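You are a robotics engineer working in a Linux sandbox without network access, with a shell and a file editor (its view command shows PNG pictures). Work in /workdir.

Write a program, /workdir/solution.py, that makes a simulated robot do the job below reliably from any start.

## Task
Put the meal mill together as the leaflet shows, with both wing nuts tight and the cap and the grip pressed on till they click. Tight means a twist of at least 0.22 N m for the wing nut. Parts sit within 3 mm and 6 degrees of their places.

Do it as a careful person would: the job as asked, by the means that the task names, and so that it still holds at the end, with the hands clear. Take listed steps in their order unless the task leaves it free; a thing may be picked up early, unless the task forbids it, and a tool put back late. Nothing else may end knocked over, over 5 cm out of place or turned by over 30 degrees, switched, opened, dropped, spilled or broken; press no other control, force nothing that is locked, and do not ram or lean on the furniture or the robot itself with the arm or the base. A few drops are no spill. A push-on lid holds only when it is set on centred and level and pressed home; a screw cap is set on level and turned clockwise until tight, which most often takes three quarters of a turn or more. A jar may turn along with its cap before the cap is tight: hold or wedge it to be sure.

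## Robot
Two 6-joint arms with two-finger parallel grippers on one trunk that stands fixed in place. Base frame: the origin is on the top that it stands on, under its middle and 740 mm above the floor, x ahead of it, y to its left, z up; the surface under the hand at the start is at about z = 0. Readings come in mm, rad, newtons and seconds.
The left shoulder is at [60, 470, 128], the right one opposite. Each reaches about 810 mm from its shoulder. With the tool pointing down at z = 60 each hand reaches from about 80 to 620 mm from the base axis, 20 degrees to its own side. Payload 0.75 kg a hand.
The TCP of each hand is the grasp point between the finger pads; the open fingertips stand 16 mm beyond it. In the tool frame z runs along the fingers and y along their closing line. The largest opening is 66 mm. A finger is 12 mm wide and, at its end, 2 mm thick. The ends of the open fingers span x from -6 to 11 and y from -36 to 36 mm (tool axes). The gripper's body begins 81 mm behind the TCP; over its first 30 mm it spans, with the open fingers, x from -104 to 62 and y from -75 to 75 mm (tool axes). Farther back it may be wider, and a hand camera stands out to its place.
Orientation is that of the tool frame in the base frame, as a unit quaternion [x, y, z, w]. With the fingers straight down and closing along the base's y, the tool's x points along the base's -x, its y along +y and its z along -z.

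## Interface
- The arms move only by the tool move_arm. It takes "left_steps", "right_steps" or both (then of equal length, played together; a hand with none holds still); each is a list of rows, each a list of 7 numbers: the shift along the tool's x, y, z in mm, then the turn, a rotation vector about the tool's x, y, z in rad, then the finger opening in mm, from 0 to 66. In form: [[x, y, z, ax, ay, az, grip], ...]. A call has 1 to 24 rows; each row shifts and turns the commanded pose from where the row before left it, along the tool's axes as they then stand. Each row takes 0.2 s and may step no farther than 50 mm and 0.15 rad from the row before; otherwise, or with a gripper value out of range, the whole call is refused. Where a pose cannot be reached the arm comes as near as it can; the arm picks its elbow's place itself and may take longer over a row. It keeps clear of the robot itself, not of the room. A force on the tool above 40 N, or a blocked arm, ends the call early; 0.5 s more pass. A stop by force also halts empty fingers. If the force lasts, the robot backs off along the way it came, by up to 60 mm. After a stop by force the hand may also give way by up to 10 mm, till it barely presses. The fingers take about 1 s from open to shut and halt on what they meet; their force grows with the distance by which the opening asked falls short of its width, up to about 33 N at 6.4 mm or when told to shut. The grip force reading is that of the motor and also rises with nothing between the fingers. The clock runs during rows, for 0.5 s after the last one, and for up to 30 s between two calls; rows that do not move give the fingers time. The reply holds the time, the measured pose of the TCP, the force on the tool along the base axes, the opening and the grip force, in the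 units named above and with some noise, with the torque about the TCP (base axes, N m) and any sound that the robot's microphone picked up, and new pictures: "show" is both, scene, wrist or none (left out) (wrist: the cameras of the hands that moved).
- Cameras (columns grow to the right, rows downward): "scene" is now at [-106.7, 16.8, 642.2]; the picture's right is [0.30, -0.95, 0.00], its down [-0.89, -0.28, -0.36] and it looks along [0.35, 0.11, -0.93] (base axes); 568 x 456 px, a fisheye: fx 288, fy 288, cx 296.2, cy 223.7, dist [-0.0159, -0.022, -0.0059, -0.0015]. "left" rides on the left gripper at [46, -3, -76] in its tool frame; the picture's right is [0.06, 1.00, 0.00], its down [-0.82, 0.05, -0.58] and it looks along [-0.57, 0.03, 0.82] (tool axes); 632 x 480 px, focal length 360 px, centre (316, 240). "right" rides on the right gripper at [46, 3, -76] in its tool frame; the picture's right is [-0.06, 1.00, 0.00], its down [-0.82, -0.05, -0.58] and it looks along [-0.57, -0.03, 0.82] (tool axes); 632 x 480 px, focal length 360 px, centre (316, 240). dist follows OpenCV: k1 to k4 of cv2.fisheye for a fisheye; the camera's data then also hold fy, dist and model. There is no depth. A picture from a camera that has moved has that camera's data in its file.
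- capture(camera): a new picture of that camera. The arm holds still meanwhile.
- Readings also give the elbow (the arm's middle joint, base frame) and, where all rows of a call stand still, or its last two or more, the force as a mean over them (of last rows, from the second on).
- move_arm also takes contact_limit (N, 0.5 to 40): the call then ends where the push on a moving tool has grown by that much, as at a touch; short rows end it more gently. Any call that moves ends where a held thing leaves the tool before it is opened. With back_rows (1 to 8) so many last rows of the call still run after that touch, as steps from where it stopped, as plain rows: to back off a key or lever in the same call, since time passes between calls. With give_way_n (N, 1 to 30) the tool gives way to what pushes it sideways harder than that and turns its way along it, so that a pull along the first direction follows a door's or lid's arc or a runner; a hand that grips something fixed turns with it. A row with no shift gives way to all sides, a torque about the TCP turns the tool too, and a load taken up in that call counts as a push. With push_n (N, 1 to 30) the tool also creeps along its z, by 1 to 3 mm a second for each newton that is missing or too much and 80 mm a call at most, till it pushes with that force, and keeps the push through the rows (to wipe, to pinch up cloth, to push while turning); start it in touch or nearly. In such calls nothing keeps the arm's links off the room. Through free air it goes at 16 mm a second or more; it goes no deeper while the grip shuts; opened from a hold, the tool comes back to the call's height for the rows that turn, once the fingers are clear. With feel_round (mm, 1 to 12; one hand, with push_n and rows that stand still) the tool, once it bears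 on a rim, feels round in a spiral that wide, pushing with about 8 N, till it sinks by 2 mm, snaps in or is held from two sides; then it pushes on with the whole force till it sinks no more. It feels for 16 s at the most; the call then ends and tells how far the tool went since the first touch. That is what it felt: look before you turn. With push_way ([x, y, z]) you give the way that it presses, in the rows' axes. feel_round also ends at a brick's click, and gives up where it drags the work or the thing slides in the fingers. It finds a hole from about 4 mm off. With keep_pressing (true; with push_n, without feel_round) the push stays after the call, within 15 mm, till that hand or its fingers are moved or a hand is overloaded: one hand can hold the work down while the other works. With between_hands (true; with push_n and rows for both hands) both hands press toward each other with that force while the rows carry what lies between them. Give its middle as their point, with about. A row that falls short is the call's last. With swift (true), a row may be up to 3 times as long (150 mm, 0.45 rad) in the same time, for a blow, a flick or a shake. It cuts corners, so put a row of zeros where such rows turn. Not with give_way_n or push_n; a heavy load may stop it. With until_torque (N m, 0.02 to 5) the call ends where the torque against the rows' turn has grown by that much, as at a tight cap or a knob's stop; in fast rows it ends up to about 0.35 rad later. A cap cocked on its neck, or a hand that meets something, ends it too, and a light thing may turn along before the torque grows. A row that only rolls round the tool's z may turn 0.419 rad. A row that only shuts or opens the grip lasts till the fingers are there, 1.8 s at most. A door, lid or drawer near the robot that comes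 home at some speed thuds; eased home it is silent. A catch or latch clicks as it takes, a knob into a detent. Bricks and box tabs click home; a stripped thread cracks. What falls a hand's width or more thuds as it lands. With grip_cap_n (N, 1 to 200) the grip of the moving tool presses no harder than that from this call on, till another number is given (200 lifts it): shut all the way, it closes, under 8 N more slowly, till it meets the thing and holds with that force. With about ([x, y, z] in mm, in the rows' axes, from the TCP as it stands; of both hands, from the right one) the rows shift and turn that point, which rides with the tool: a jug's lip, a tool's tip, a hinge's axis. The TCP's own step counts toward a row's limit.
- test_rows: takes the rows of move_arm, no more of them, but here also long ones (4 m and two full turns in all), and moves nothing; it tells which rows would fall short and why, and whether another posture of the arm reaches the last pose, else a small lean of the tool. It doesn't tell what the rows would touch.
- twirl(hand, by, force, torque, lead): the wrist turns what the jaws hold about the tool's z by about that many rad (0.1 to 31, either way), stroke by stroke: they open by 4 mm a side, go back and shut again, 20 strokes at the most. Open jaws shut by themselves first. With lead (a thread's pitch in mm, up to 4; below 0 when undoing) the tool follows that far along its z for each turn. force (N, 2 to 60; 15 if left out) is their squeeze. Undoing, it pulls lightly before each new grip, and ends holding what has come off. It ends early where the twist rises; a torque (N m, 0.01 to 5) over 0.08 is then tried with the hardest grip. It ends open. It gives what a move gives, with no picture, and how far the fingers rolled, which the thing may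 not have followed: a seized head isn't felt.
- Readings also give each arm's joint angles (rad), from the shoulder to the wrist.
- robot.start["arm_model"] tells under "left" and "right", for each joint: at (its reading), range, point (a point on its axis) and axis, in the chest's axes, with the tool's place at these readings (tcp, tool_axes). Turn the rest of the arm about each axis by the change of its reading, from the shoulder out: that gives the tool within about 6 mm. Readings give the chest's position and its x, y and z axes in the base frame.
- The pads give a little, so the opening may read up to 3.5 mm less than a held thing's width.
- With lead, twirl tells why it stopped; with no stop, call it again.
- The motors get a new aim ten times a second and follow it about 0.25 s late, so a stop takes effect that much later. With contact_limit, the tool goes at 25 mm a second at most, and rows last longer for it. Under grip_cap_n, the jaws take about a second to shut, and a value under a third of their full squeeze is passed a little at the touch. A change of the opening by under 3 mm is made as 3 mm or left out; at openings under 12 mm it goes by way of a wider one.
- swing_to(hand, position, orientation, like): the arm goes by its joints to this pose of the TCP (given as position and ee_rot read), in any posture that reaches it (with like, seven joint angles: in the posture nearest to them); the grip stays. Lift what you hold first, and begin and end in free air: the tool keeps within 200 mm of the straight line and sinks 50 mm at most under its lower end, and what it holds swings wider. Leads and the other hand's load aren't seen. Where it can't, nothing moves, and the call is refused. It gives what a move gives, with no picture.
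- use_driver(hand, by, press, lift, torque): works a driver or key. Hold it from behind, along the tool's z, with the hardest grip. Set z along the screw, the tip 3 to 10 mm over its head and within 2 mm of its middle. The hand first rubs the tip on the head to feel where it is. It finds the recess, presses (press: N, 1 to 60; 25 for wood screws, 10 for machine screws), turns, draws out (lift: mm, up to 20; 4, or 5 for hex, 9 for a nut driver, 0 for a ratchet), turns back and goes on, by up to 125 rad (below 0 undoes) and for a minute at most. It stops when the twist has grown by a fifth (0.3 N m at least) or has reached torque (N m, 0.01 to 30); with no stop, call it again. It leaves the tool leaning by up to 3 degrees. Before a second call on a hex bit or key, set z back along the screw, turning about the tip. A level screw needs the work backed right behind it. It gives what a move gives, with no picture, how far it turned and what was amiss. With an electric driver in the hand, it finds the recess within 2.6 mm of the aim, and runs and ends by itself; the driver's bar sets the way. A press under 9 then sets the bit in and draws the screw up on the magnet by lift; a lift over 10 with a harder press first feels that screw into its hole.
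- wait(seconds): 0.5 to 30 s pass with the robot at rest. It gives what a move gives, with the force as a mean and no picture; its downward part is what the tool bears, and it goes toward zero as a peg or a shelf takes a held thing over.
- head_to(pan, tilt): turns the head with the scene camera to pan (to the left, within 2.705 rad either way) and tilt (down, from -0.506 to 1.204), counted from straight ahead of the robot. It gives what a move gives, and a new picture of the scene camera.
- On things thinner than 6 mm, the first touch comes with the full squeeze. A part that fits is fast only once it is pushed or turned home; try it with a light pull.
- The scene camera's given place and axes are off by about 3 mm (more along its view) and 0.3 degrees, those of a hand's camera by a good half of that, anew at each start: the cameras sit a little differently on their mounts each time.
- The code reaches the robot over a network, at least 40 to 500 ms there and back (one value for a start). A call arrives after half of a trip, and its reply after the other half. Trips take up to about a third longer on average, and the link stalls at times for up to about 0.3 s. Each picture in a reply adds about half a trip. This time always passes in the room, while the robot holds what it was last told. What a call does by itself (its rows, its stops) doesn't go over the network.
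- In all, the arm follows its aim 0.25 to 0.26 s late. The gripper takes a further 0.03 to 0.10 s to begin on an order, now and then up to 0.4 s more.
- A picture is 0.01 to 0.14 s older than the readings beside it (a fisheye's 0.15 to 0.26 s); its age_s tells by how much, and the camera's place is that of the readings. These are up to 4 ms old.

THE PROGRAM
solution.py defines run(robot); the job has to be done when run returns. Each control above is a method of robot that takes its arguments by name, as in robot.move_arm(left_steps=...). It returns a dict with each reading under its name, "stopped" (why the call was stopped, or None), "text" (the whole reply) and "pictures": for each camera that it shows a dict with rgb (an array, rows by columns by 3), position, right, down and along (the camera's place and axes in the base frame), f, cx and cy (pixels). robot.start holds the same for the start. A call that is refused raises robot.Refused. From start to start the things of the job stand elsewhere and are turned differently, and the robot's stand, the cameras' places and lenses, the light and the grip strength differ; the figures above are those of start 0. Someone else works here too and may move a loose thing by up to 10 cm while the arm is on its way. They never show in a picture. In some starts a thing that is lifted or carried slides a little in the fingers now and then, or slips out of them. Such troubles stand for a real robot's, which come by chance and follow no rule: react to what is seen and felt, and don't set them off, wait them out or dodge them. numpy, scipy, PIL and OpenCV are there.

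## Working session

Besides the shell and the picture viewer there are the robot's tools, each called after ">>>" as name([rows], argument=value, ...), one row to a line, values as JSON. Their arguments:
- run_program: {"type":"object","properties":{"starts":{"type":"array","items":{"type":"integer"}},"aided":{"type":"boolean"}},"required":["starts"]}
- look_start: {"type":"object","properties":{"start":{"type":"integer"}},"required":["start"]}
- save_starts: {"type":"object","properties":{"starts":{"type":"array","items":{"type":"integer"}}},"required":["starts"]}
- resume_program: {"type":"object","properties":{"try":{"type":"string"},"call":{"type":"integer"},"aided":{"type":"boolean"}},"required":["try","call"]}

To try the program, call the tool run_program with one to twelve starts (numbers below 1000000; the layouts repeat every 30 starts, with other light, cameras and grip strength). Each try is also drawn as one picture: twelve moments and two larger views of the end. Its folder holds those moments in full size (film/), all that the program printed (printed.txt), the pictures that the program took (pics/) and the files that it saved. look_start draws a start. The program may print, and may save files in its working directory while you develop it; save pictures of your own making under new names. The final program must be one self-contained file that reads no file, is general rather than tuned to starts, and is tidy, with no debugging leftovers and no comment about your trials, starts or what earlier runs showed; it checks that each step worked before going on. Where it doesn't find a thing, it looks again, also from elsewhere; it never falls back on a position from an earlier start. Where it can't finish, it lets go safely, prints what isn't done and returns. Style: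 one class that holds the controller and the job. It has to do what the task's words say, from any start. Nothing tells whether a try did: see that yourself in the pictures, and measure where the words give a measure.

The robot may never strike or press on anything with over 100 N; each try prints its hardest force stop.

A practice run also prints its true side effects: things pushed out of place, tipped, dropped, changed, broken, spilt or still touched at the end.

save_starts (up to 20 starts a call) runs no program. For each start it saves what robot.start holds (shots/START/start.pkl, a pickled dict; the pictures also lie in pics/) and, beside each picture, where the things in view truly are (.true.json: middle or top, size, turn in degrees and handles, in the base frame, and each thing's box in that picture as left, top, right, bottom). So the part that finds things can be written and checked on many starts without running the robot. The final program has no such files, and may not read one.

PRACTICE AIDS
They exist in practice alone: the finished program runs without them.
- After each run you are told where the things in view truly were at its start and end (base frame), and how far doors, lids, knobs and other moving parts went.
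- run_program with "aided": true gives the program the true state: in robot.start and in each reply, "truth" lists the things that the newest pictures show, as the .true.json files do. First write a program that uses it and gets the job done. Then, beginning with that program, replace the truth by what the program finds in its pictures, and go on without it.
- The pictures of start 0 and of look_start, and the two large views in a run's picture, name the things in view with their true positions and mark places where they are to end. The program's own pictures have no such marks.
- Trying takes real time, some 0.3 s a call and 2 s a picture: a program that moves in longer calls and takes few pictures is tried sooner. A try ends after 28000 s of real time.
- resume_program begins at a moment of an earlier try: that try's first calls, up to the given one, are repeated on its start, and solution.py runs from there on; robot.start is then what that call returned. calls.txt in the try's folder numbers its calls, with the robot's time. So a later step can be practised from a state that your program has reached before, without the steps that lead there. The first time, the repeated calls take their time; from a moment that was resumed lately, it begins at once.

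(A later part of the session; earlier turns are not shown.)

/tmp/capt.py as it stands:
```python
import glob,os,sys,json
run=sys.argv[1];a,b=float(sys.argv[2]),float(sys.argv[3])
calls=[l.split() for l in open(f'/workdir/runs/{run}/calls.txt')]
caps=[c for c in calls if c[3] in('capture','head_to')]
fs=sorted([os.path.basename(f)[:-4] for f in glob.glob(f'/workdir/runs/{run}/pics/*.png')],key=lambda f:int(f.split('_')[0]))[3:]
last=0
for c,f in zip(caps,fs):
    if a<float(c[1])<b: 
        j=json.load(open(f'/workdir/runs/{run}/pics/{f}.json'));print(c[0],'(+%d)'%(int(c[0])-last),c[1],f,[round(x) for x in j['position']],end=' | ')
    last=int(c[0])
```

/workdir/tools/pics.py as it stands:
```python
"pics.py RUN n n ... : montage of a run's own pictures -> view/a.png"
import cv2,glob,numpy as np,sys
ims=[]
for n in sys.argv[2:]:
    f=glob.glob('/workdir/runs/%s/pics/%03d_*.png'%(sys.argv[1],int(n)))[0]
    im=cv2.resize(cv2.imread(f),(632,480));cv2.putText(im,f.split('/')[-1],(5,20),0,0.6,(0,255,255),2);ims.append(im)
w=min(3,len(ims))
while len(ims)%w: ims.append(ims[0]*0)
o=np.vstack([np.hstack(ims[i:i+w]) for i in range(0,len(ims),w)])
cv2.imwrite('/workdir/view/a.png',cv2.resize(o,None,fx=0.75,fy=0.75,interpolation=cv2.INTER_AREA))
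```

View /workdir/runs/049_start204/film.png

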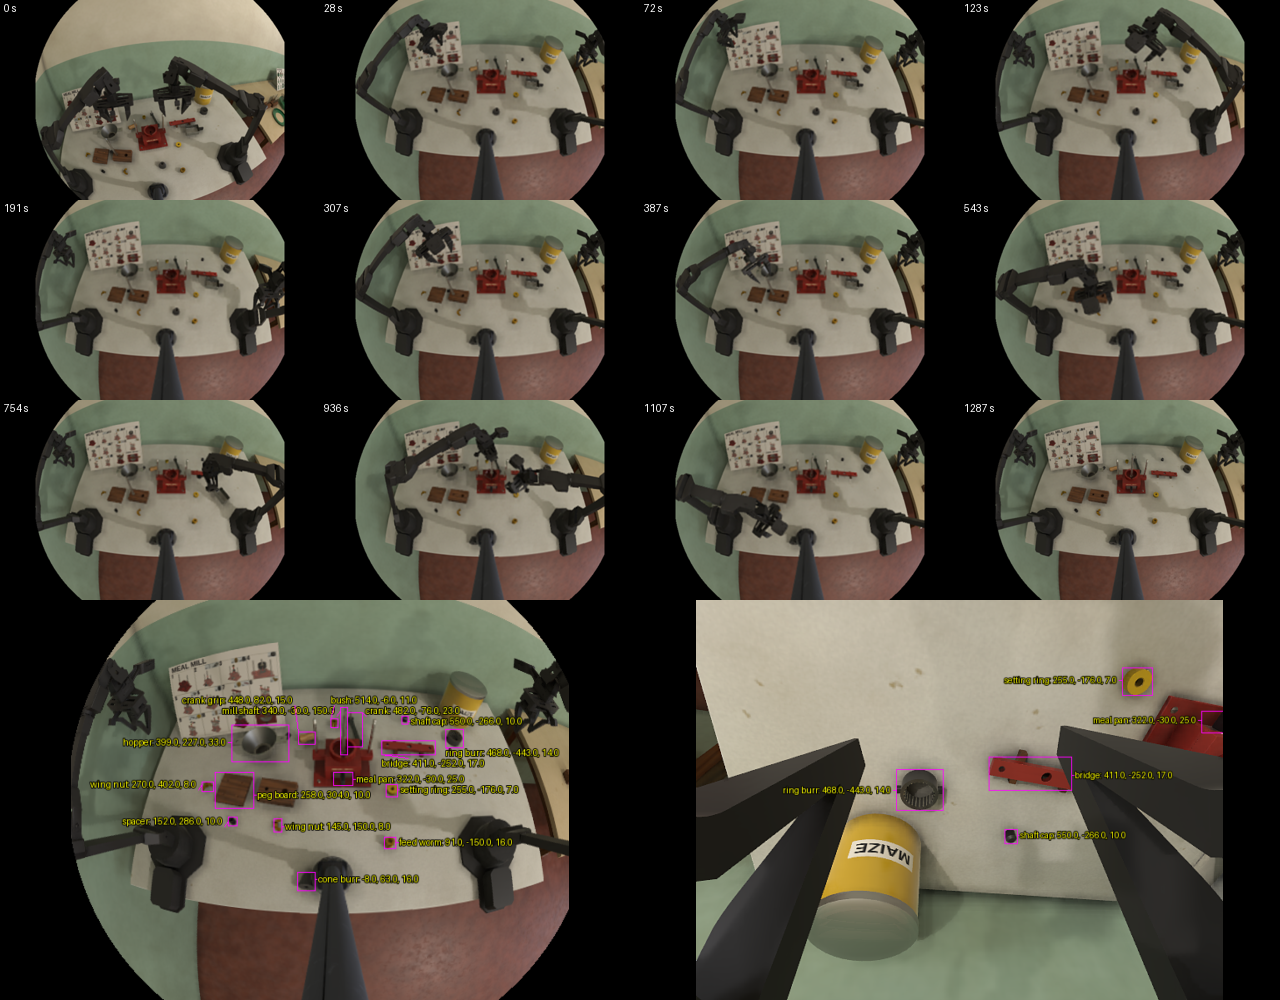

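View /workdir/runs/049_start209/film.png

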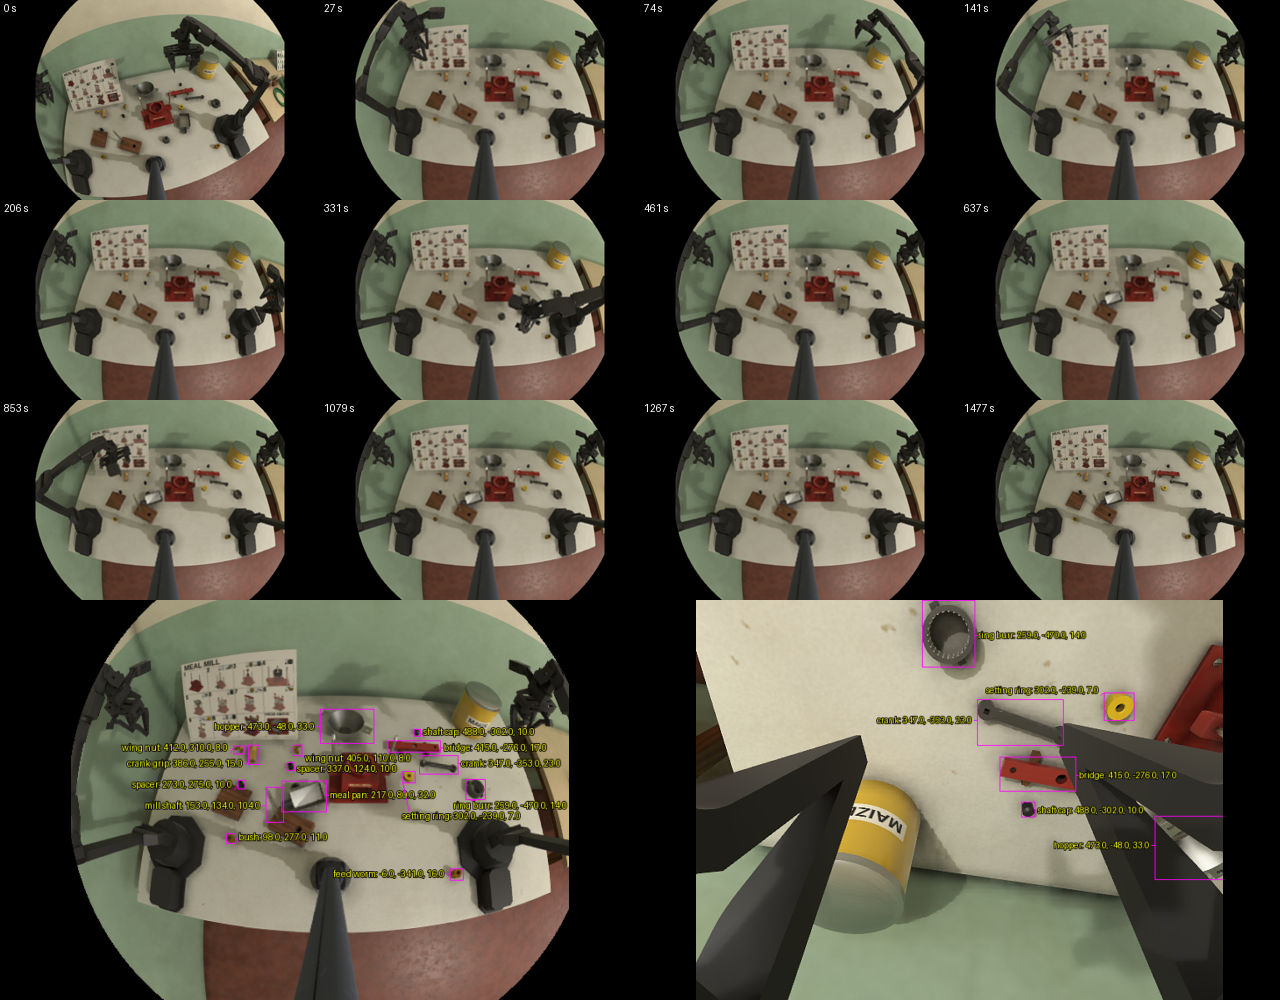

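```bash
cd /workdir; cat src/f_plan.py; cat src/b_parts.py
```

```text
    # ---------------------------------------------------------------------- planning

    def named(self, name):
        return self.all_named(name)[0]

    def seat_of(self, step):
        return self.named(step.base).pose @ step.seat

    def way_of(self, step):
        return self.named(step.base).pose[:3, :3] @ step.way

    def pan_corridor(self):
        """Points on the table in front of the mill, where the pan has to pass."""
        return placed(self.mill.pose, list(product(range(-190, -50, 5), range(-30, 31, 5), [10])))

    def free_places(self, thing):
        """Some poses on the table, well apart, in which a part could be set down."""
        kind, spots = thing.kind, placed(self.mill.pose, WORK_AREA)
        spots = spots[(spots[:, 0] > 80) & (spots[:, 0] < 560) & (abs(WORK_AREA[:, 1]) < 440)]
        around = placed(self.mill.pose, [circle(radius, 0, 60) for radius in (60, 115)])
        points = np.concatenate([self.fixtures([thing]), *around])
        if not self.is_seated('pan'):
            points = np.r_[points, self.pan_corridor(), self.pan_corridor() - (30, 0, 0)]
        near = cKDTree(points[points[:, 2] < 260, :2])
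        room = near.query(spots[:, :2])[0]
        merit = np.where(room > 30, room.clip(0, 90 + kind.radius) - 0.12 * abs(spots[:, 1]), -np.inf)
        steady = [rest for rest in kind.rests if rest[2, 2] > -0.9 and (kind.order != 2 or abs(rest[2, 0]) < 0.99)]
        places = []
        for _ in range(12):
            if merit.max() > -np.inf:
                spot = spots[merit.argmax()]
                merit[norm(spots - spot, axis=1) < 100] = -np.inf
                places += [pose for pose in resting_poses(kind, *spot[:2], step=30, rests=steady)
                           if near.query(placed(pose, kind.cloud[::5])[:, :2])[0].min() > 20]
        return places

    def first_costs(self, hand, tools, grips, rise):
        """The least that grips at these tool poses can cost: by reach, lean and the table alone."""
        costs = np.full(tools.shape[:-2], np.inf)
        lowest = (tools[..., 2, :3] @ HAND_CORNERS.T.astype(tools.dtype)).min(-1) + tools[..., 2, 3]
        widths = np.array([grip.width for grip in grips])[:, None]
        slant = abs(tools[..., 2, 1])
        fine = (lowest - slant * (widths / 2 + 7) > 1.2) & (slant < 0.5) & (tools[..., 2, 2] < 0.2)
        room = np.minimum(joint_room(self.joints_for(hand, tools[fine])),
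                          joint_room(self.joints_for(hand, shift(*rise) @ tools[fine])))
        costs[fine] = np.where(room > 0.02, 0.03 / (room.clip(0, 1) + 0.05), np.inf)
        return costs + 2 * slant * (widths > 5) + np.array([grip.cost for grip in grips])[:, None] / 2

    def least_gap(self, hand, poses, points, opening):
        """The least clearance at some tool poses; the test ends at the first one that fails."""
        least = 12.0
        for joints in self.joints_for(hand, np.array(poses)):
            if joint_room(joints) < -0.02:
                return 0.0
            least = min(least, self.clearance(hand, joints, points, opening, enough=least, laden=False))
            if least < 1.2:
                return 0.0
        return least

    def table_cost(self, hand, kind, pose, grip, points):
        """What the lack of room adds to the cost of a grip on a part that rests at this pose."""
        tool, opening = pose @ grip.pose, min(FULL_OPENING, grip.width + 14)
        poses = [tool @ shift(z=-back) for back in (0, 20, grip.run_up)]
        least = self.least_gap(hand, poses, np.r_[points, placed(pose, kind.cloud).astype(np.float32)], opening)
        least = min(least, self.least_gap(hand, [shift(z=35) @ tool], points, grip.width))
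        return 2.5 / least if least > 1.2 else np.inf

    def seat_cost(self, hand, step, seat, grip, points):
        """The same for a part on its way to the seat; also how far before it to let go."""
        way, best = self.way_of(step), (np.inf, 0.0)
        for drop in np.linspace(0, step.drop, int(step.drop / 4) + 2):
            pose = shift(*(-drop * way)) @ seat
            tool = pose @ grip.pose
            least = self.least_gap(hand, [tool @ shift(z=-back) for back in (0, 20, grip.run_up - 15)], points,
                                   min(FULL_OPENING, grip.width + 9))
            if least > 1.2:
                best = min(best, (2.5 / least + drop / 15, drop))
            if least > 5:
                break
        if best[0] < np.inf:
            poses = [shift(*(-ahead * way)) @ seat @ grip.pose
                     for ahead in np.linspace(step.entry, best[1], int(step.entry / 25) + 2)[:-1]]
            least = self.least_gap(hand, poses, points, grip.width)
            best = (best[0] + 2.5 / least if least > 1.2 else np.inf, best[1])
        return best

    def plan(self, thing, step=None, without=()):
        """The first of the cheapest moves that bring a part to its seat, or just to a free spot.

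        On its way the part may be set down on the table, to turn it or to change hands.
        """
        kind, grips, hands = thing.kind, thing.kind.grips, list(SIDE)
        points = self.fixtures([thing, *without])
        poses = np.array([grip.pose for grip in grips])[:, None]
        turns = rz(np.arange(kind.order) * 2 * pi / kind.order)
        places = [thing.pose, *self.free_places(thing)]
        # costs[place, hand, grip, turn] start as lower bounds, and are made true where they matter.
        costs = np.array([[self.first_costs(hand, place @ turns @ poses, grips, (0, 0, 35)) for hand in hands]
                          + np.array(0.8 * (place[2, 2] < 0.9)) for place in places])
        costs += np.array([[1.5 * sum(failure == (hand, id(grip)) for failure in self.failures) for grip in grips]
                           for hand in hands])[..., None]
        tables = Record(costs=costs, least=costs.min(-1), known=np.zeros(costs.shape, bool))
        if step:
            seats = self.seat_of(step) @ rz(np.arange(step.order) * 2 * pi / step.order)
            costs = np.array([self.first_costs(hand, seats @ poses, grips, -step.entry * self.way_of(step))
                              for hand in hands]) + self.seat_bias(step, seats, poses)
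            goals = Record(costs=costs, least=costs.min(-1), known=np.zeros(costs.shape, bool))
            drops = np.zeros(costs.shape)
        # How a square hole is turned can't be seen while its part lies on its side.
        keyed = step and step.name in ('cone burr', 'worm')
        blind = np.array([np.inf if keyed and place[2, 2] < 0.9 else 0.0 for place in places])[:, None, None]
        for count in range(4000):
            # values[n][place, hand, grip] is the cost still to come for a part just taken up, with n more stops.
            values = [blind + (goals.least if step else tables.least[1:].min(0, initial=np.inf))]
            stops = []
            for _ in range(3 if step else 0):
                onward = (tables.least + values[-1])[1:].min((1, 2), initial=np.inf)
                stops.append(tables.least[1:] + onward[:, None, None] + 2.5)
                values.append(np.minimum(values[0], stops[-1].min(0, initial=np.inf)))
            place, chain = 0, []
            for level in range(len(values) - 1, -1, -1):
                total = tables.least[place] + values[level][place]
                h, g = np.unravel_index(total.argmin(), total.shape)
                if np.isinf(total[h, g]):
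                    return None
                chain.append((place, h, g, tables.costs[place, h, g].argmin()))
                if step and values[level][place, h, g] == values[0][place, h, g]:
                    chain.append((h, g, goals.costs[h, g].argmin()))
                    break
                place = 1 + (stops[level - 1] if step else tables.least[1:])[:, h, g].argmin()
                chain.append((place, h, g, tables.costs[place, h, g].argmin()))
            unknown = [at for at in chain if not (tables if len(at) == 4 else goals).known[at]]
            for at in unknown:
                (h, g, k), book = at[-3:], tables if len(at) == 4 else goals
                if book is tables:
                    extra = self.table_cost(hands[h], kind, places[at[0]] @ turns[k], grips[g], points)
                else:
                    extra, drops[at] = self.seat_cost(hands[h], step, seats[k], grips[g], points)
                book.costs[at] += max(extra - (0.4 if book is tables else 0.8) - count / 250, -0.1)
                book.known[at], book.least[at[:-1]] = True, book.costs[at[:-1]].min()
            if not unknown:
                (_, h, g, k), end = chain[:2]
                final = len(end) == 3
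                return Record(hand=hands[h], grip=grips[g], turn=turns[k], final=final, moves=len(chain) // 2,
                              goal=inv(self.seat_of(step)) @ seats[end[-1]] if final
                              else places[end[0]] @ turns[end[-1]], drop=drops[end] if final else 0.0)
        return None

    def seat_bias(self, step, seats, poses):
        """What a stage adds to the cost of each grip and turn at its seat."""
        if step.name == 'crank':
            return np.where(seats[:, :3, 0] @ self.mill.pose[:3, 1] < -0.7, 0.0, np.inf)
        if step.name == 'pan':
            return np.where(poses[..., 1, 3] < -25, 0.0, np.inf)
        return np.where(abs(poses[..., 2, 1]) < 0.6, 0.0, np.inf)

    def loose_parts(self, but=None):
        return [thing for thing in self.things if thing.kind.grips and not thing.seated and thing is not but]

    def blocker(self, thing, step):
        """The loose part that leaves no room to move this one, if there is such a part."""
        near = cKDTree(placed(thing.pose, thing.kind.cloud))
        if step and step.name == 'pan':
            near = cKDTree(np.r_[near.data, self.pan_corridor()])
        others = sorted(self.loose_parts(thing), key=lambda t: near.query(placed(t.pose, t.kind.cloud))[0].min())
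        if self.plan(thing, step, others):
            return next(t for i, t in enumerate(others) if self.plan(thing, step, others[:i + 1]))
        return None

    def can_pick(self, thing, points):
        """Whether some hand could take a part up among these points."""
        kind = thing.kind
        poses = thing.pose @ rz(np.arange(kind.order) * 2 * pi / kind.order)
        for hand in SIDE:
            costs = self.first_costs(hand, poses @ np.array([grip.pose for grip in kind.grips])[:, None], kind.grips,
                                     (0, 0, 35))
            if any(self.table_cost(hand, kind, poses[k], kind.grips[g], points) < np.inf
                   for g, k in zip(*np.nonzero(costs < np.inf))):
                return True
        return False

    def misplaced(self):
        """The loose parts that lie in the pan's way, or that the growing mill would put out of reach."""
        corridor, points = cKDTree(self.pan_corridor()[:, :2]), self.fixtures(self.loose_parts())
        seats, found = {'mill': self.mill.pose}, []
        for step in STAGES:
            for thing in self.all_named(step.name) * (step.name not in seats and step.name != 'pan'):
                if not thing.seated and (corridor.query(placed(thing.pose, thing.kind.cloud)[:, :2])[0].min() < 8
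                                         or not self.can_pick(thing, points)):
                    found.append(thing)
            seats[step.name] = seats[step.base] @ step.seat
            points = np.r_[points, placed(seats[step.name], KINDS[step.name].cloud).astype(np.float32)]
        return found


# ------------------------------------------------------------------------- the parts
# Each has its origin in the middle of its bottom. Ears, lugs and wings lie along y.

ROUND = 24
PITCHES = (0, -12, 12, -24, 24, -33, 33, -40, 40, -44, 46, 50, 54)
STEEP_PITCHES = (*PITCHES, -50, -60, 62, -72, 72, -84, 84)
UPTURNED_PITCHES = (-140, -130, 130, 140)


def pinches(width, spots, depth, pitches=PITCHES, headings=(0,), cost=0.0, axes=np.eye(4), dip=0.0):
    """Grips that close on a spot of a part, depth behind the fingertips. The first spot is best.

    With dip, the fingers are aimed so much deeper, to have their tips on the table.
    """
    return [Record(width=width, cost=cost + 0.3 * rank + abs(pitch) / 100, dip=dip,
                   pose=shift(*spot) @ axes @ pointing(radians(heading), radians(pitch)) @ shift(-3, 0, depth - 16))
            for rank, spot in enumerate(spots) for heading in headings for pitch in pitches]


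def round_pinches(width, z, depth=5, dip=0.0):
    """Grips across a turned part; those off its axis, which may dip, are for when it lies on its side."""
    return [*pinches(width, [(0, 0, z)], depth, STEEP_PITCHES),
            *(grip for x in (-2.5, 2.5)
              for grip in pinches(width, [(x, 0, z)], depth, (-43, -40, 47, 50), cost=0.6, dip=dip))]


def kind_of(colour, lofts, order=ROUND, tilts=(0,), grips=(), painted=None):
    """A kind of thing. It looks the same at order turns, and can rest at these tilts about y.

    A tilt that is a pair also gives a roll about the thing's own axis.
    """
    mesh = solid(*lofts)
    middle = (mesh.corners.min(0) + mesh.corners.max(0)) / 2
    rests = [ry(tilt) @ rz(roll) @ shift(*-middle) for tilt, roll in radians([np.r_[t, 0][:2] for t in tilts])]
    radius = norm(mesh.corners - middle, axis=1).max()
    cloud = cloud_of(mesh, 3.0 if len(grips) or len(lofts) > 9 and radius < 200 else 6.0 if radius < 90 else 12.0)
    for grip in grips:
        seen = placed(inv(grip.pose), cloud)
        grip.run_up = max(55.0, 40 - seen[(abs(seen[:, :2]) < (35, grip.width / 2 + 25)).all(1), 2].min())
    return Record(colour=colour, mesh=mesh, paint=solid(*lofts[:painted]), cloud=cloud, middle=middle,
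                  radius=radius, order=order,
                  rests=[shift(z=-placed(rest, mesh.corners)[:, 2].min()) @ rest for rest in rests],
                  grips=[g for g in grips if gap(placed(inv(g.pose), cloud), BODY_PLANES) > 8])


def tray_ring(inset, z):
    return octagon(inset - 28.6, 28.6 - inset, inset - 27, 59.4 - inset, z, 2.2)


POST = 74.0
CRANK_ARM = 110.0
LEG = np.array([(-49.6, 33.6), (-41.6, 30.6), (49.6, 30.6), (49.6, 49.6), (-49.6, 49.6)])
WING = placed(rz(pi / 2) @ rx(pi / 2),
              prism([(7.5, 2), (12, 3), (19, 12), (19, 20), (12.3, 21), (7.5, 13)], -2, 2))
PANELS = list(product(range(6, 200, 88), range(-204, 200, 102)))
WALL_PINCHES = [Record(width=2.0, dip=0.0, cost=0.1 + abs(pitch) / 100 + abs(abs(side) - 30) / 200,
                       pose=rz(radians(side)) @ shift(48.5, 0, 47) @ ry(radians(24))
                       @ pointing(way * pi / 2, radians(pitch)) @ shift(-3, 0, -8))
                for side in (-45, -30, -15, 0, 15, 30, 45) for way in (-1, 1) for pitch in (-20, 0, 20, 35)]
# For a nut that lies on its hub and one wing: a corner of one fingertip slides over the table to that wing.
LOW_WING_PINCHES = [grip for pitch in (-84, -72, -60, 50, 62, 72, 84) for lean in [radians(90 - abs(pitch))]
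                    for grip in pinches(38, [(0, 0, 15)], -5 * np.tan(lean), [pitch], (-4.5, 4.5), 1.0,
                                        dip=6 / np.cos(lean))]

KINDS = {
    'mill': kind_of('red', [
        box(-73.8, 58.8, -83.6, 83.6, 0.4, 8), box(-49.6, 49.6, -49.6, 49.6, 46.8, 73.4),
        box(40, 49.6, -31, 31, 8, 46.8), prism(LEG, 8, 46.8)[:-1], prism(LEG[::-1] * (1, -1), 8, 46.8)[:-1],
        lathe((37, 73.4), (37, 95.2), (29.1, 95.2), (29.1, 80.1), (23.6, 80.1), (23.6, 74.2), (4.6, 74.2),
              (4.6, 74.1), count=32),
        *(lathe((5, 8), (5, 8.6), (0, 9.5), count=12) + (x, y, 0) for x in (-57.9, 43.7) for y in (-69.6, 69.6)),
        *both_ways(soft_box(-12.4, 12.4, 46, 86.1, 49.2, 72.4, 1.6), mouth(rectangle(28.8, 36.7, -6, 6, 95.2)),
                   lathe((3.85, 73), (3.85, 206.1), (2.9, 207.9), (0, 207.9), count=16) + (0, POST, 0))], 1),
    'pan': kind_of('dark', [
        soft_box(-5.5, 5.5, -59.2, -26.5, 8.3, 31.4, 1.4),
        capped(tray_ring(0, 0), tray_ring(0, 33.6), tray_ring(0.4, 33.6), tray_ring(0.4, 1.2))], 1,
        grips=[*pinches(11, [(0, -50, 22), (0, -46, 22)], 10, (0, -8, 8, -15, 15, -20, 20, -25, 25, -35, 35, 45),
                        (90, 270)),
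               *pinches(58, [(0, 10, 24), (0, -12, 24), (0, 35, 24)], 8, PITCHES, (90, 270), 0.5),
               *pinches(1.2, [(0, 59, 27)], 8, PITCHES, (0, 180), 1.0)], painted=1),
    'shaft': kind_of('steel', [
        lathe((0, 0), (2.8, 0), (4, 2), (4, 22), (8, 22), (8, 27.5), square(10, 27.5), square(10, 91),
              (5, 96.6), (5, 166), square(7.1, 166), square(7.1, 178.2), (2.9, 184), (2.9, 193.2), (1.5, 196),
              (0, 196))], 4, (91.2,),
        [*pinches(10, [(0, 0, 135), (0, 0, 110)], 12, STEEP_PITCHES, (0, 22, 45, 68)),
         *pinches(10, [(0, 0, 105)], 3.5, (-84, -72, -60, -44, 46, 62, 72, 84), cost=1.0)]),
    'cone burr': kind_of('dark', [
        lathe(square(10.3, 0), (20.7, 0), (17.75, 17), (12.35, 34), square(10.3, 34), square(10.3, 0))],
        4, (0, 104, 180),
        [*pinches(38, [(0, 0, 17), (0, 0, 21)], 14, STEEP_PITCHES, range(0, 90, 15)),
         *pinches(37, [(0, 0, 19)], 8, STEEP_PITCHES, range(0, 90, 15), 2.0),
         *pinches(35, [(0, 0, 23)], 8, (-48, 58), range(0, 90, 15), 3.0),
         *pinches(40, [(0, 0, 9)], 9, UPTURNED_PITCHES, range(0, 90, 15))]),
    'worm': kind_of('gold', [
        lathe(square(10.4, 0), (11.1, 0), (11.1, 32), square(10.4, 32), square(10.4, 0))], 4, (0, 90),
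        pinches(23, [(0, 0, 19)], 8, STEEP_PITCHES, range(0, 90, 15))),
    'ring burr': kind_of('dark', [
        lathe((23.3, 0), (28.75, 0), (28.75, 28), (23.3, 28), (23.3, 0), count=32),
        *both_ways(box(-4.5, 4.5, 28.4, 35.6, 8, 17.7))], 2, (0,),
        pinches(58, [(0, 0, 20), (0, 0, 16)], 8, STEEP_PITCHES, range(45, 136, 9))),
    'hopper': kind_of('steel', [
        lathe((31, 0), (32.6, 0), (32.6, 14.5), (57.8, 66), (55.5, 66), (29.9, 13.4), (23.3, 13), (23.3, 10), (31, 10),
              (31, 0), count=32),
        *both_ways(box(-12.8, 12.8, 56.5, 87.6, 60.2, 66), mouth(circle(5.05, 66), 0, POST))], 2,
        grips=WALL_PINCHES, painted=1),
    'spacer': kind_of('dark', [lathe((4.8, 0), (8.8, 0), (8.8, 20), (5.0, 20), (4.8, 0))], ROUND, (0, 90),
                      round_pinches(18, 12, 6)),
    'bridge': kind_of('red', [
        box(-14, 14, -90, 90, 0, 10), mouth(circle(8.1, 10)), *both_ways(mouth(circle(4.8, 10), 0, POST))], 2,
        grips=[*pinches(28, [(0, 0, 5), (0, 20, 5), (0, -20, 5)], 4, PITCHES[:9], (90,)),
               *pinches(28, [(0, 0, 8), (0, 35, 8), (0, -35, 8)], 3, PITCHES[:9], (90,), 0.6)]),
    'bush': kind_of('gold', [
        lathe((5.1, 0), (7.8, 0), (7.8, 10), (12, 10), (12, 22), (5.1, 22), (5.1, 0))], ROUND, (0, 90, 180),
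        [*round_pinches(24, 18, 6), *pinches(24, [(0, 0, 14)], 4, UPTURNED_PITCHES)]),
    'wing nut': kind_of('gold', [lathe((4.3, 0), (8, 0), (8, 11), (4.3, 11), (4.3, 0)), *both_ways(WING)], 2,
                        (0, 90, (90, 18), (90, -18)),
                        [*round_pinches(38, 16, dip=4.0),
                         *LOW_WING_PINCHES, *pinches(16, [(0, 0, 6)], 4, PITCHES, (90,), 0.2),
                         *pinches(11, [(-4, 0, 5.5)], 4, PITCHES[:9], (90, 270), 1.0, ry(-pi / 2))]),
    'setting ring': kind_of('gold', [lathe((5.1, 0), (16.2, 0), (16.2, 13.5), (5.1, 13.5), (5.1, 0))], ROUND, (0, 90),
                            round_pinches(32, 9)),
    'crank': kind_of('dark', [
        lathe((0, 0), (11.9, 0), (11.9, 13.7), square(7.1, 13.7), square(7.1, 0)),
        box(10, CRANK_ARM - 9, -7, 7, 5.1, 12.4),
        lathe((0, 0), (10.8, 0), (10.8, 13.7), (0, 13.7)) + (CRANK_ARM, 0, 0),
        lathe((3.9, 13.7), (3.9, 42), (2.5, 44.8), (0, 44.8), count=16) + (CRANK_ARM, 0, 0)], 1,
        grips=pinches(14, [(30, 0, 9), (45, 0, 9), (65, 0, 9)], 5, PITCHES[:9], (0, 180)), painted=3),
    'grip': kind_of('wood', [
        lathe((0, 1), (4.2, 1), (4.2, 0), (13, 0), (13.1, 34), (15.5, 46), (13, 55.8), (6.5, 59.7), (0, 59.7))],
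        ROUND, (0, 87), [*pinches(26, [(0, 0, 26)], 8, STEEP_PITCHES), *pinches(31, [(0, 0, 45)], 10)]),
    'cap': kind_of('dark', [lathe((0, 1), (3.2, 1), (3.2, 0), (9.7, 0), (9.7, 15.7), (5.8, 19.8), (0, 19.8))], ROUND,
                   (0, 90, 180), [*round_pinches(20, 10, 6), *pinches(20, [(0, 0, 9)], 5, UPTURNED_PITCHES)]),
    'block': kind_of('brown', [box(-35, 35, -55, 55, 0, 26)], 2),
    'board': kind_of('brown', [box(-50, 50, -50, 50, 0, 12),
                               *(box(x - 3, x + 3, y - 3, y + 3, 12, 20) for x in (-26, 26) for y in (-26, 26))], 4),
    'rest': kind_of('brown', [box(-6, 6, -39, 39, 0, 12), *both_ways(box(-28, 28, 39, 51, 0, 12))], 2),
    'tin': kind_of('gold', [lathe((66, 0), (66, 150)), lathe((66, 150), (66, 176), (0, 176))], painted=1),
    'leaflet': kind_of('red', [placed(shift(-75) @ ry(-pi / 3), loft) for loft in (
        *(mouth(rectangle(x + 12, x + 36, y + 34, y + 68, 0.1)) for x, y in PANELS), box(0, 303, -209, 209, -3, 0),
        *(mouth(rectangle(x, x + 88, y, y + 102, 0)) for x, y in PANELS))], 1, painted=len(PANELS)),
}
```

```bash
cd /workdir; python /tmp/capt.py 049_start204 200 390; echo; sed -n 84,104p runs/049_start204/calls.txt | tr '\n' ';'; echo; sed -n 88,130p runs/049_start209/calls.txt | tr '\n' ';'; echo;  sed -n 172,186p runs/049_start209/calls.txt | tr '\n' ';'; python tools/pics.py 049_start209 118 147 181 188 194 209 215 233 235
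```

```text
75 (+5) 243.3 098_right [105, -58, 174] | 77 (+2) 249.5 100_right [283, -129, 154] | 81 (+4) 261.2 105_right [160, -91, 134] | 86 (+5) 269.1 110_right [159, -92, 130] | 94 (+8) 291.6 120_left [108, 97, 331] | 97 (+3) 300.9 123_left [377, 56, 278] | 100 (+3) 311.1 127_left [233, 324, 259] | 102 (+2) 321.1 129_left [104, 185, 160] | 104 (+2) 327.3 132_left [-47, 220, 158] | 107 (+3) 341.1 135_left [278, 210, 255] | 110 (+3) 350.4 139_left [123, 315, 170] | 112 (+2) 360.4 141_left [68, 205, 158] | 116 (+4) 369.6 146_left [-147, 196, 195] | 119 (+3) 387.7 150_left [278, 213, 252] | 
84 266.5 s move_arm;85 268.7 s move_arm;86 269.1 s capture;87 273.7 s move_arm;88 275.4 s move_arm;89 277.4 s move_arm;90 278.5 s swing_to;91 284.3 s move_arm;92 285.5 s move_arm;93 291.2 s move_arm;94 291.6 s capture;95 297.8 s move_arm;96 300.5 s move_arm;97 300.9 s capture;98 307.2 s move_arm;99 310.7 s move_arm;100 311.1 s capture;101 320.8 s move_arm;102 321.1 s capture;103 326.9 s move_arm;104 327.3 s capture;
88 266.7 s capture;89 272.6 s move_arm;90 275.8 s move_arm;91 276.8 s move_arm;92 276.9 s capture;93 278.3 s move_arm;94 279.6 s move_arm;95 281.0 s move_arm;96 283.3 s move_arm;97 284.7 s move_arm;98 287.0 s move_arm;99 287.8 s swing_to;100 291.1 s move_arm;101 291.2 s capture;102 296.9 s move_arm;103 297.9 s move_arm;104 298.1 s capture;105 303.9 s move_arm;106 304.2 s capture;107 313.1 s move_arm;108 313.2 s capture;109 318.9 s move_arm;110 319.1 s capture;111 326.2 s move_arm;112 326.3 s capture;113 330.6 s move_arm;114 330.8 s capture;115 335.5 s move_arm;116 338.4 s move_arm;117 339.6 s move_arm;118 339.8 s capture;119 341.2 s move_arm;120 342.6 s move_arm;121 344.6 s move_arm;122 346.9 s move_arm;123 348.4 s move_arm;124 350.3 s move_arm;125 351.1 s swing_to;126 353.6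 s move_arm;127 353.7 s capture;128 359.2 s move_arm;129 359.3 s capture;130 365.0 s move_arm;
172 479.9 s move_arm;173 480.9 s move_arm;174 481.1 s capture;175 482.5 s move_arm;176 483.8 s move_arm;177 485.2 s move_arm;178 487.0 s move_arm;179 487.1 s capture;180 493.1 s move_arm;181 494.6 s move_arm;182 496.4 s move_arm;183 497.3 s swing_to;184 499.8 s move_arm;185 499.9 s capture;186 505.4 s move_arm;
```

View /workdir/view/a.png

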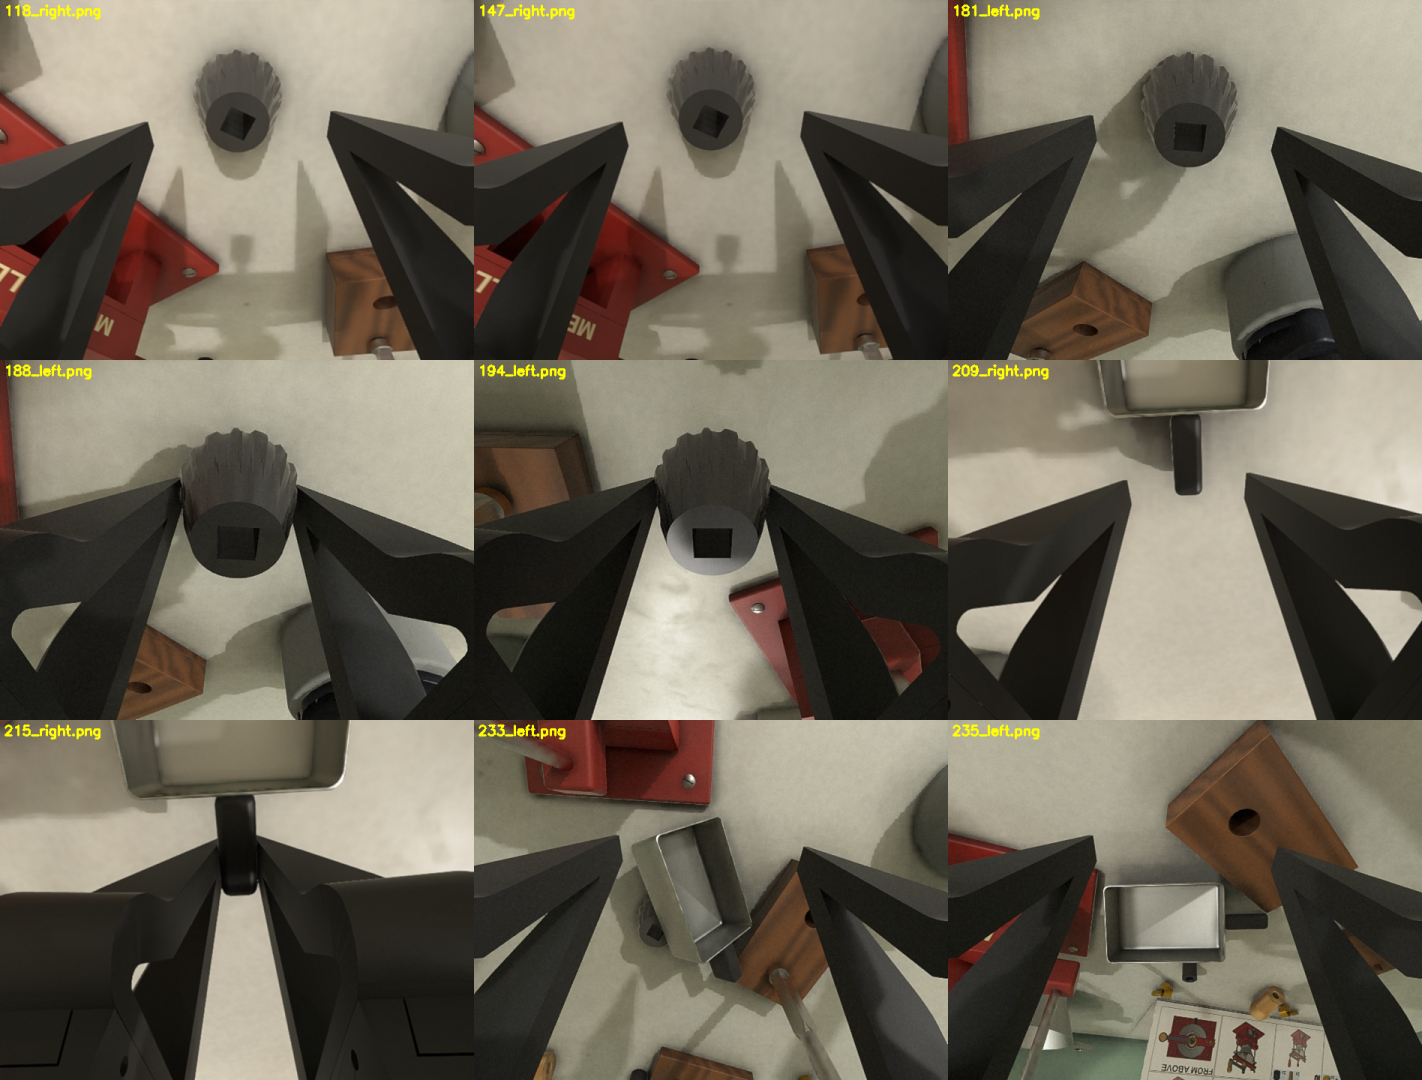

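```bash
cd /workdir; sed -n 130,401p src/e_look.py
```

```text
            for (hand, arm), (offsets, mount, base) in zip(self.arms.items(), x[3:].reshape(2, 3, 6)):
                shoulder = shift(*SHOULDER[hand])
                arm.offsets, arm.mount = offsets / 150, nudge(mount / (3, 3, 3, 1000, 1000, 1000))
                arm.base = shoulder @ nudge(base / (5, 5, 5, 1500, 1500, 1500)) @ inv(shoulder)

        def residuals(x):
            apply(x)
            errors = np.array([inv(self.mill.pose @ middle) @ self.pose_at(hand, joints) @ self.arms[hand].lens
                               @ seen @ middle for hand, joints, seen in self.sightings])
            return np.r_[(step_of(errors) * (1, 1, 1, 120, 120, 120)).ravel(), 0.06 * x]

        best = least_squares(residuals, np.zeros(39), loss='soft_l1').x
        self.misfit = residuals(best)[:-39].reshape(-1, 6)  # dev
        apply(best)

    def tour(self, hand, goals):
        """Takes a picture from each of some joint positions high over the table."""
        arm, goals, views = self.arms[hand], list(goals), []
        while goals:
            goal = goals.pop(int(norm((goals - arm.joints) * JOINT_LEVER, axis=1).argmin()))
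            if self.travel(hand, goal, 35):
                views.append(self.look(hand))
        self.park(hand)
        return views

    def calibrate(self):
        """Shows the mill to each hand's camera from widely different postures. Returns the views."""
        views = []
        for hand in SIDE:
            points, choices = self.obstacles(hand), []
            for distance in range(280, 700, 50):
                if len(choices) < 120 or distance < 450:
                    choices += [q for q in self.viewpoints(hand, placed(self.mill.pose, (0, 0, 70)), [distance],
                                                           range(15, 90, 8), (-30, 0, 30))
                                if self.clearance(hand, q, points, floor=225) >= 36]
            choices, chosen = np.array(choices), [self.arms[hand].joints]
            for _ in range(9):
                chosen.append(choices[norm(choices[:, None] - chosen, axis=2).min(1).argmax()])
            own = self.tour(hand, chosen[1:])
            for view in own:
                self.sight_mill(view, 60)
            self.fit_lens(hand, own)
            self.arms[hand].view = Record(**{key: getattr(own[0], key)
                                             for key in ('image', 'clear', 'focal', 'centre', 'dist')})
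            views += own
        for again in (True, False):
            self.fit_arms()
            self.sightings = []
            for view in views:
                view.pose = self.pose_at(view.camera, view.joints) @ self.arms[view.camera].lens
                if again:
                    self.sight_mill(view, 12)
        return views

    # ----------------------------------------------------------------- finding things

    def covered(self, view, pose, spots):
        """Which spots this view's camera would show well from a pose."""
        rays = pose[:3, 3] - spots
        return self.shown(view, pose, spots, 30)[0] & (norm(rays, axis=1) < 560) & (unit(rays)[:, 2] > 0.7)

    def survey(self, views):
        """Adds views from above till they show each spot of the work area twice."""
        spots = placed(self.mill.pose, WORK_AREA)
        for hand in SIDE:
            own = spots[:, 1] * SIDE[hand] < 20
            points = self.obstacles(hand)
            choices = np.concatenate([self.viewpoints(hand, spot, (400,), (65, 85), turn=45)
                                      for spot in spots[own][::5]])
            cover = np.array([self.covered(self.arms[hand].view, pose, spots) & own
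                              for pose in self.pose_at(hand, choices) @ self.arms[hand].lens])
            need, goals = 2.0 - sum((self.covered(view, view.pose, spots) for view in views), 0 * spots[:, 0]), []
            while len(goals) < 9:
                gains = cover @ need.clip(0, 2) ** 2 * self.random.uniform(0.9, 1.0, len(cover))
                best = gains.argmax()
                if gains[best] < 12:
                    break
                if self.clearance(hand, choices[best], points, floor=215) >= 36:
                    goals.append(choices[best])
                    need -= cover[best]
                cover[norm(choices - choices[best], axis=1) < 0.25] = False
            views += self.tour(hand, goals)
        self.floor = 0.0
        return views

    def levels_at(self, name, point):
        """The heights at which a thing of this name could rest near a point."""
        levels = {0.0, 12.0} if name == 'bridge' else {0.0}
        for thing in self.things:
            if thing.name in SHELVES and name not in SHELVES:
                *size, level = SHELVES[thing.name]
                if (abs(placed(inv(thing.pose), point)[:2]) < np.add(size, 8)).all():
                    levels.add(level)
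        return levels

    def fitted(self, views, name, middle, reach, slack=0.0):
        """A thing of this name for each way in which it can rest near a point, fitted to the views."""
        kind, trials, lean = KINDS[name], [], 0.002
        groups = [resting_poses(kind, *middle[:2], level, int(np.clip(300 / kind.radius, 4, 18)), [rest])
                  for level in self.levels_at(name, middle) for rest in kind.rests]
        if name == 'shaft' and middle[2] > 60:
            upright = Record(kind=kind, pose=shift(*middle[:2], 6))
            groups, lean = [[pose @ rz(yaw) for pose in leaning_poses(upright, (9,)) for yaw in (0, 0.5, 1.0)]], 0.02
        for starts in groups:
            trials.append(Record(name=name, kind=kind, seated=False, sure=False))
            trials[-1].views = locate(views, trials[-1], starts, reach, (5, 5, 0.3, lean, lean, 0.2),
                                      keep=2 + 3 * (lean > 0.01), slack=slack)
        return trials

    def weigh(self, views, name, middle):
        """A thing of this name near a point, placed and scored by the views that show it best."""
        radius = KINDS[name].radius
        ring = (middle + circle(min(radius * 0.6, 40), 0, 8))[None]
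        merits = [sample(view, view.open, ring).mean() ** 2 * scale_at(view, middle)
                  * unit(view.pose[:3, 3] - middle)[2] for view in views]
        views = [views[i] for i in np.argsort(merits)[:-5:-1] if merits[i] > 0.3 * max(merits)]
        leads = []
        for thing in self.fitted(views[:1], name, middle, 6 + radius / (2 if name == 'pan' else 4)) if views else ():
            doubt = 0.12 * sum(n == name and norm(spot - middle_of(thing)) < 15 for n, spot in self.misses)
            doubt += 0.15 * (name == 'shaft' and middle[2] < 60)
            doubt -= 0.1 * any(radius < 25 and norm(middle_of(t) - middle) < 100 for t in self.all_named('board'))
            del thing.views
            leads.append(Record(name=name, thing=thing, views=views, doubt=doubt,
                                score=match(views, thing.kind, thing.pose, 3) - doubt))
        return max(leads, key=lambda lead: lead.score, default=Record(name=name, score=0.0))

    def find(self, views, names, faintest=0.2):
        """Finds things of these names in the views and adds them to the known ones."""
        low, high = placed(self.mill.pose, WORK_AREA).min(0) - 60, placed(self.mill.pose, WORK_AREA).max(0) + 60
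        cells = np.dstack(np.meshgrid(*(np.arange(low[i], high[i], CELL) for i in (0, 1)), indexing='ij'))
        for view in views:
            view.open = view.clear * ~cover(view, Record(kind=Record(mesh=FEET), pose=np.eye(4)))
            for thing in self.things:
                if thing.name not in SHELVES or thing is self.mill:
                    view.open *= ~cover(view, thing, 10)
                    explain(view, thing)
        names = list(names)
        for shelves, least in ((True, 0.2), (False, 0.4), (False, faintest)):
            leads = self.leads(views, [name for name in names if (name in SHELVES) == shelves], cells)
            while True:
                lead = max((t for t in leads if t.name in names and t.score > least),
                           key=lambda t: t.score, default=None)
                if lead is None:
                    break
                thing, before = lead.thing, lead.score
                lead.score = thing.score = match(lead.views, thing.kind, thing.pose, 3) - lead.doubt
                if lead.score > before - 0.01:
                    self.adopt(thing, views)
                    names.remove(thing.name)
                    lead.score = 0.0

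    def leads(self, views, names, cells):
        """Things of these names, weighed at the spots where their colours show."""
        votes, leads = {}, []
        for name in dict.fromkeys(names):
            kind = KINDS[name]
            heights = (40,) if name == 'hopper' else (12, 30) if kind.radius < 25 else (12,)
            colour = 'steel' if name == 'pan' else kind.colour
            for z in heights:
                if (colour, z) not in votes:
                    votes[colour, z] = colour_vote(views, colour, np.insert(cells, 2, z, axis=2))
            spots = likely_spots(kind, [votes[colour, z] for z in heights], cells, 7)
            if name == 'shaft':
                spots[:0] = [placed(t.pose, (0, y, 104)) for t in self.all_named('block') for y in (-30, 30)]
            for number, spot in enumerate(spots):
                leads.append(self.weigh(views, name, spot))
                if kind.radius > 60 and number and max(t.score for t in leads if t.name == name) > 0.42:
                    break
        return leads

    def adopt(self, thing, views):
        """Adds a thing to the known ones, so that nothing else is seen in its place."""
        self.things.append(thing)
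        for view in views:
            if thing.name not in SHELVES:
                explain(view, thing)
            else:
                view.colours['brown'] *= ~cover(view, thing)
        if thing.name == 'bridge' and thing.pose[2, 3] > 6 and not self.all_named('rest'):
            self.things.append(Record(name='rest', kind=KINDS['rest'], seated=False, pose=shift(z=-12) @ thing.pose))

    def all_named(self, name):
        return [thing for thing in self.things if thing.name == name]

    def is_seated(self, name):
        return any(thing.seated for thing in self.all_named(name))

    def missing(self):
        """The names of the parts that have not been found."""
        names = [step.name for step in STAGES]
        for thing in self.things:
            if thing.name in names:
                names.remove(thing.name)
        return names

    def forget(self, thing):
        """Drops a part that is no longer where it was, and notes that place."""
        self.things = [other for other in self.things if other is not thing]
        self.misses.append((thing.name, middle_of(thing)))

    def views_of(self, middle, radius, distance, elevation, count=1, earlier=()):
        """Pictures of a point on the table, from as many sides."""
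        views = list(earlier)

        def cost_of(rays):
            steep = abs(np.degrees(np.arcsin(unit(rays)[:, 2])) + elevation) / 40
            alike = sum((unit(rays) @ view.pose[:3, 2] - 0.7).clip(0, 1) * 8 for view in views)
            return steep + alike + norm(rays, axis=1) / 150 + self.random.uniform(0, 0.1, len(rays))

        for _ in range(count):
            for hand in sorted(SIDE, key=lambda hand: norm(SHOULDER[hand] - middle)):
                self.park(OTHER[hand])
                if self.face(hand, middle, radius, distance + np.array([0, 40, 90]), (42, 54, 64, 75, 85), cost_of):
                    views.append(self.look(hand))
                    break
        return views

    def search(self, name, everywhere):
        """Looks for a lost part around where it was last, or on the whole table."""
        spots = [spot for missed, spot in self.misses if missed == name]
        if everywhere or not spots:
            for hand in SIDE:
                self.park(hand)
                self.open_to(hand, FULL_OPENING)
            views = self.survey([])
        else:
            views = self.views_of(spots[-1] * (1, 1, 0), 90, 340, 78, 3)
        self.find(views, self.missing(), 0.13)

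    def recognise(self, views, names, middle, reach):
        """The thing, of any of these names, that close views show near a point. The first name is likeliest."""
        best = max((trial for name, way in product(names, (1, -1))
                    for trial in self.fitted(views[::way], name, middle, reach, SLACK)),
                   key=lambda trial: trial.score + 0.02 * (trial.name == names[0]))
        if best.kind.order in (2, 4) and abs(best.pose[2, 2]) > 0.9:
            best_turn(best.views, best)
            locate(views, best, [best.pose], 1, (2, 2, 0.5, 0.002, 0.002, 0.05), slack=SLACK)
        if 0.2 < best.score < 0.55 and best.name != 'shaft':
            leaning = Record(**vars(best))
            locate(views, leaning, leaning_poses(best), 5, (5, 5, 3, 0.1, 0.1, 0.2), keep=5, slack=SLACK)
            best = leaning if leaning.score > best.score + 0.1 else best
        del best.views
        return best

    def inspect(self, thing):
        """Looks closely at a loose part, and finds out what it is and how it rests.

        Returns whether it is the part that it was taken for.
        """
        name, kind, middle, views = thing.name, thing.kind, middle_of(thing), []
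        for elevation in (62, 62) if name == 'shaft' else (75, 45):
            views = self.views_of(middle, kind.radius + 12, 130 + kind.radius * 1.3, elevation, earlier=views)
        if not views:
            if not thing.sure:
                self.forget(thing)
            return False
        doubted = self.missing() + [t.name for t in self.things if t.kind.grips and not t.sure]
        rivals = {other for other in doubted if other != name and KINDS[other].colour == kind.colour
                  and 0.6 < KINDS[other].radius / kind.radius < 1.6 and kind.radius < 45 and not thing.sure}
        for reach in np.array([12, 36]) + kind.radius / 4:
            best = self.recognise(views, [name, *sorted(rivals)], middle, reach)
            if best.score > 0.35:
                break
        known = [t for t in self.loose_parts(thing) if norm(middle_of(t) - middle_of(best)) < 8]
        if best.score < 0.35 or any(t.sure or t.name == best.name for t in known):
            self.forget(thing)
            return False
        if best.name != name and best.name not in self.missing():
            double = min((t for t in self.all_named(best.name) if not t.sure), key=lambda t: t.score)
            double.name, double.kind = name, kind
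        vars(thing).update(vars(best), sure=True)
        return best.name == name
```

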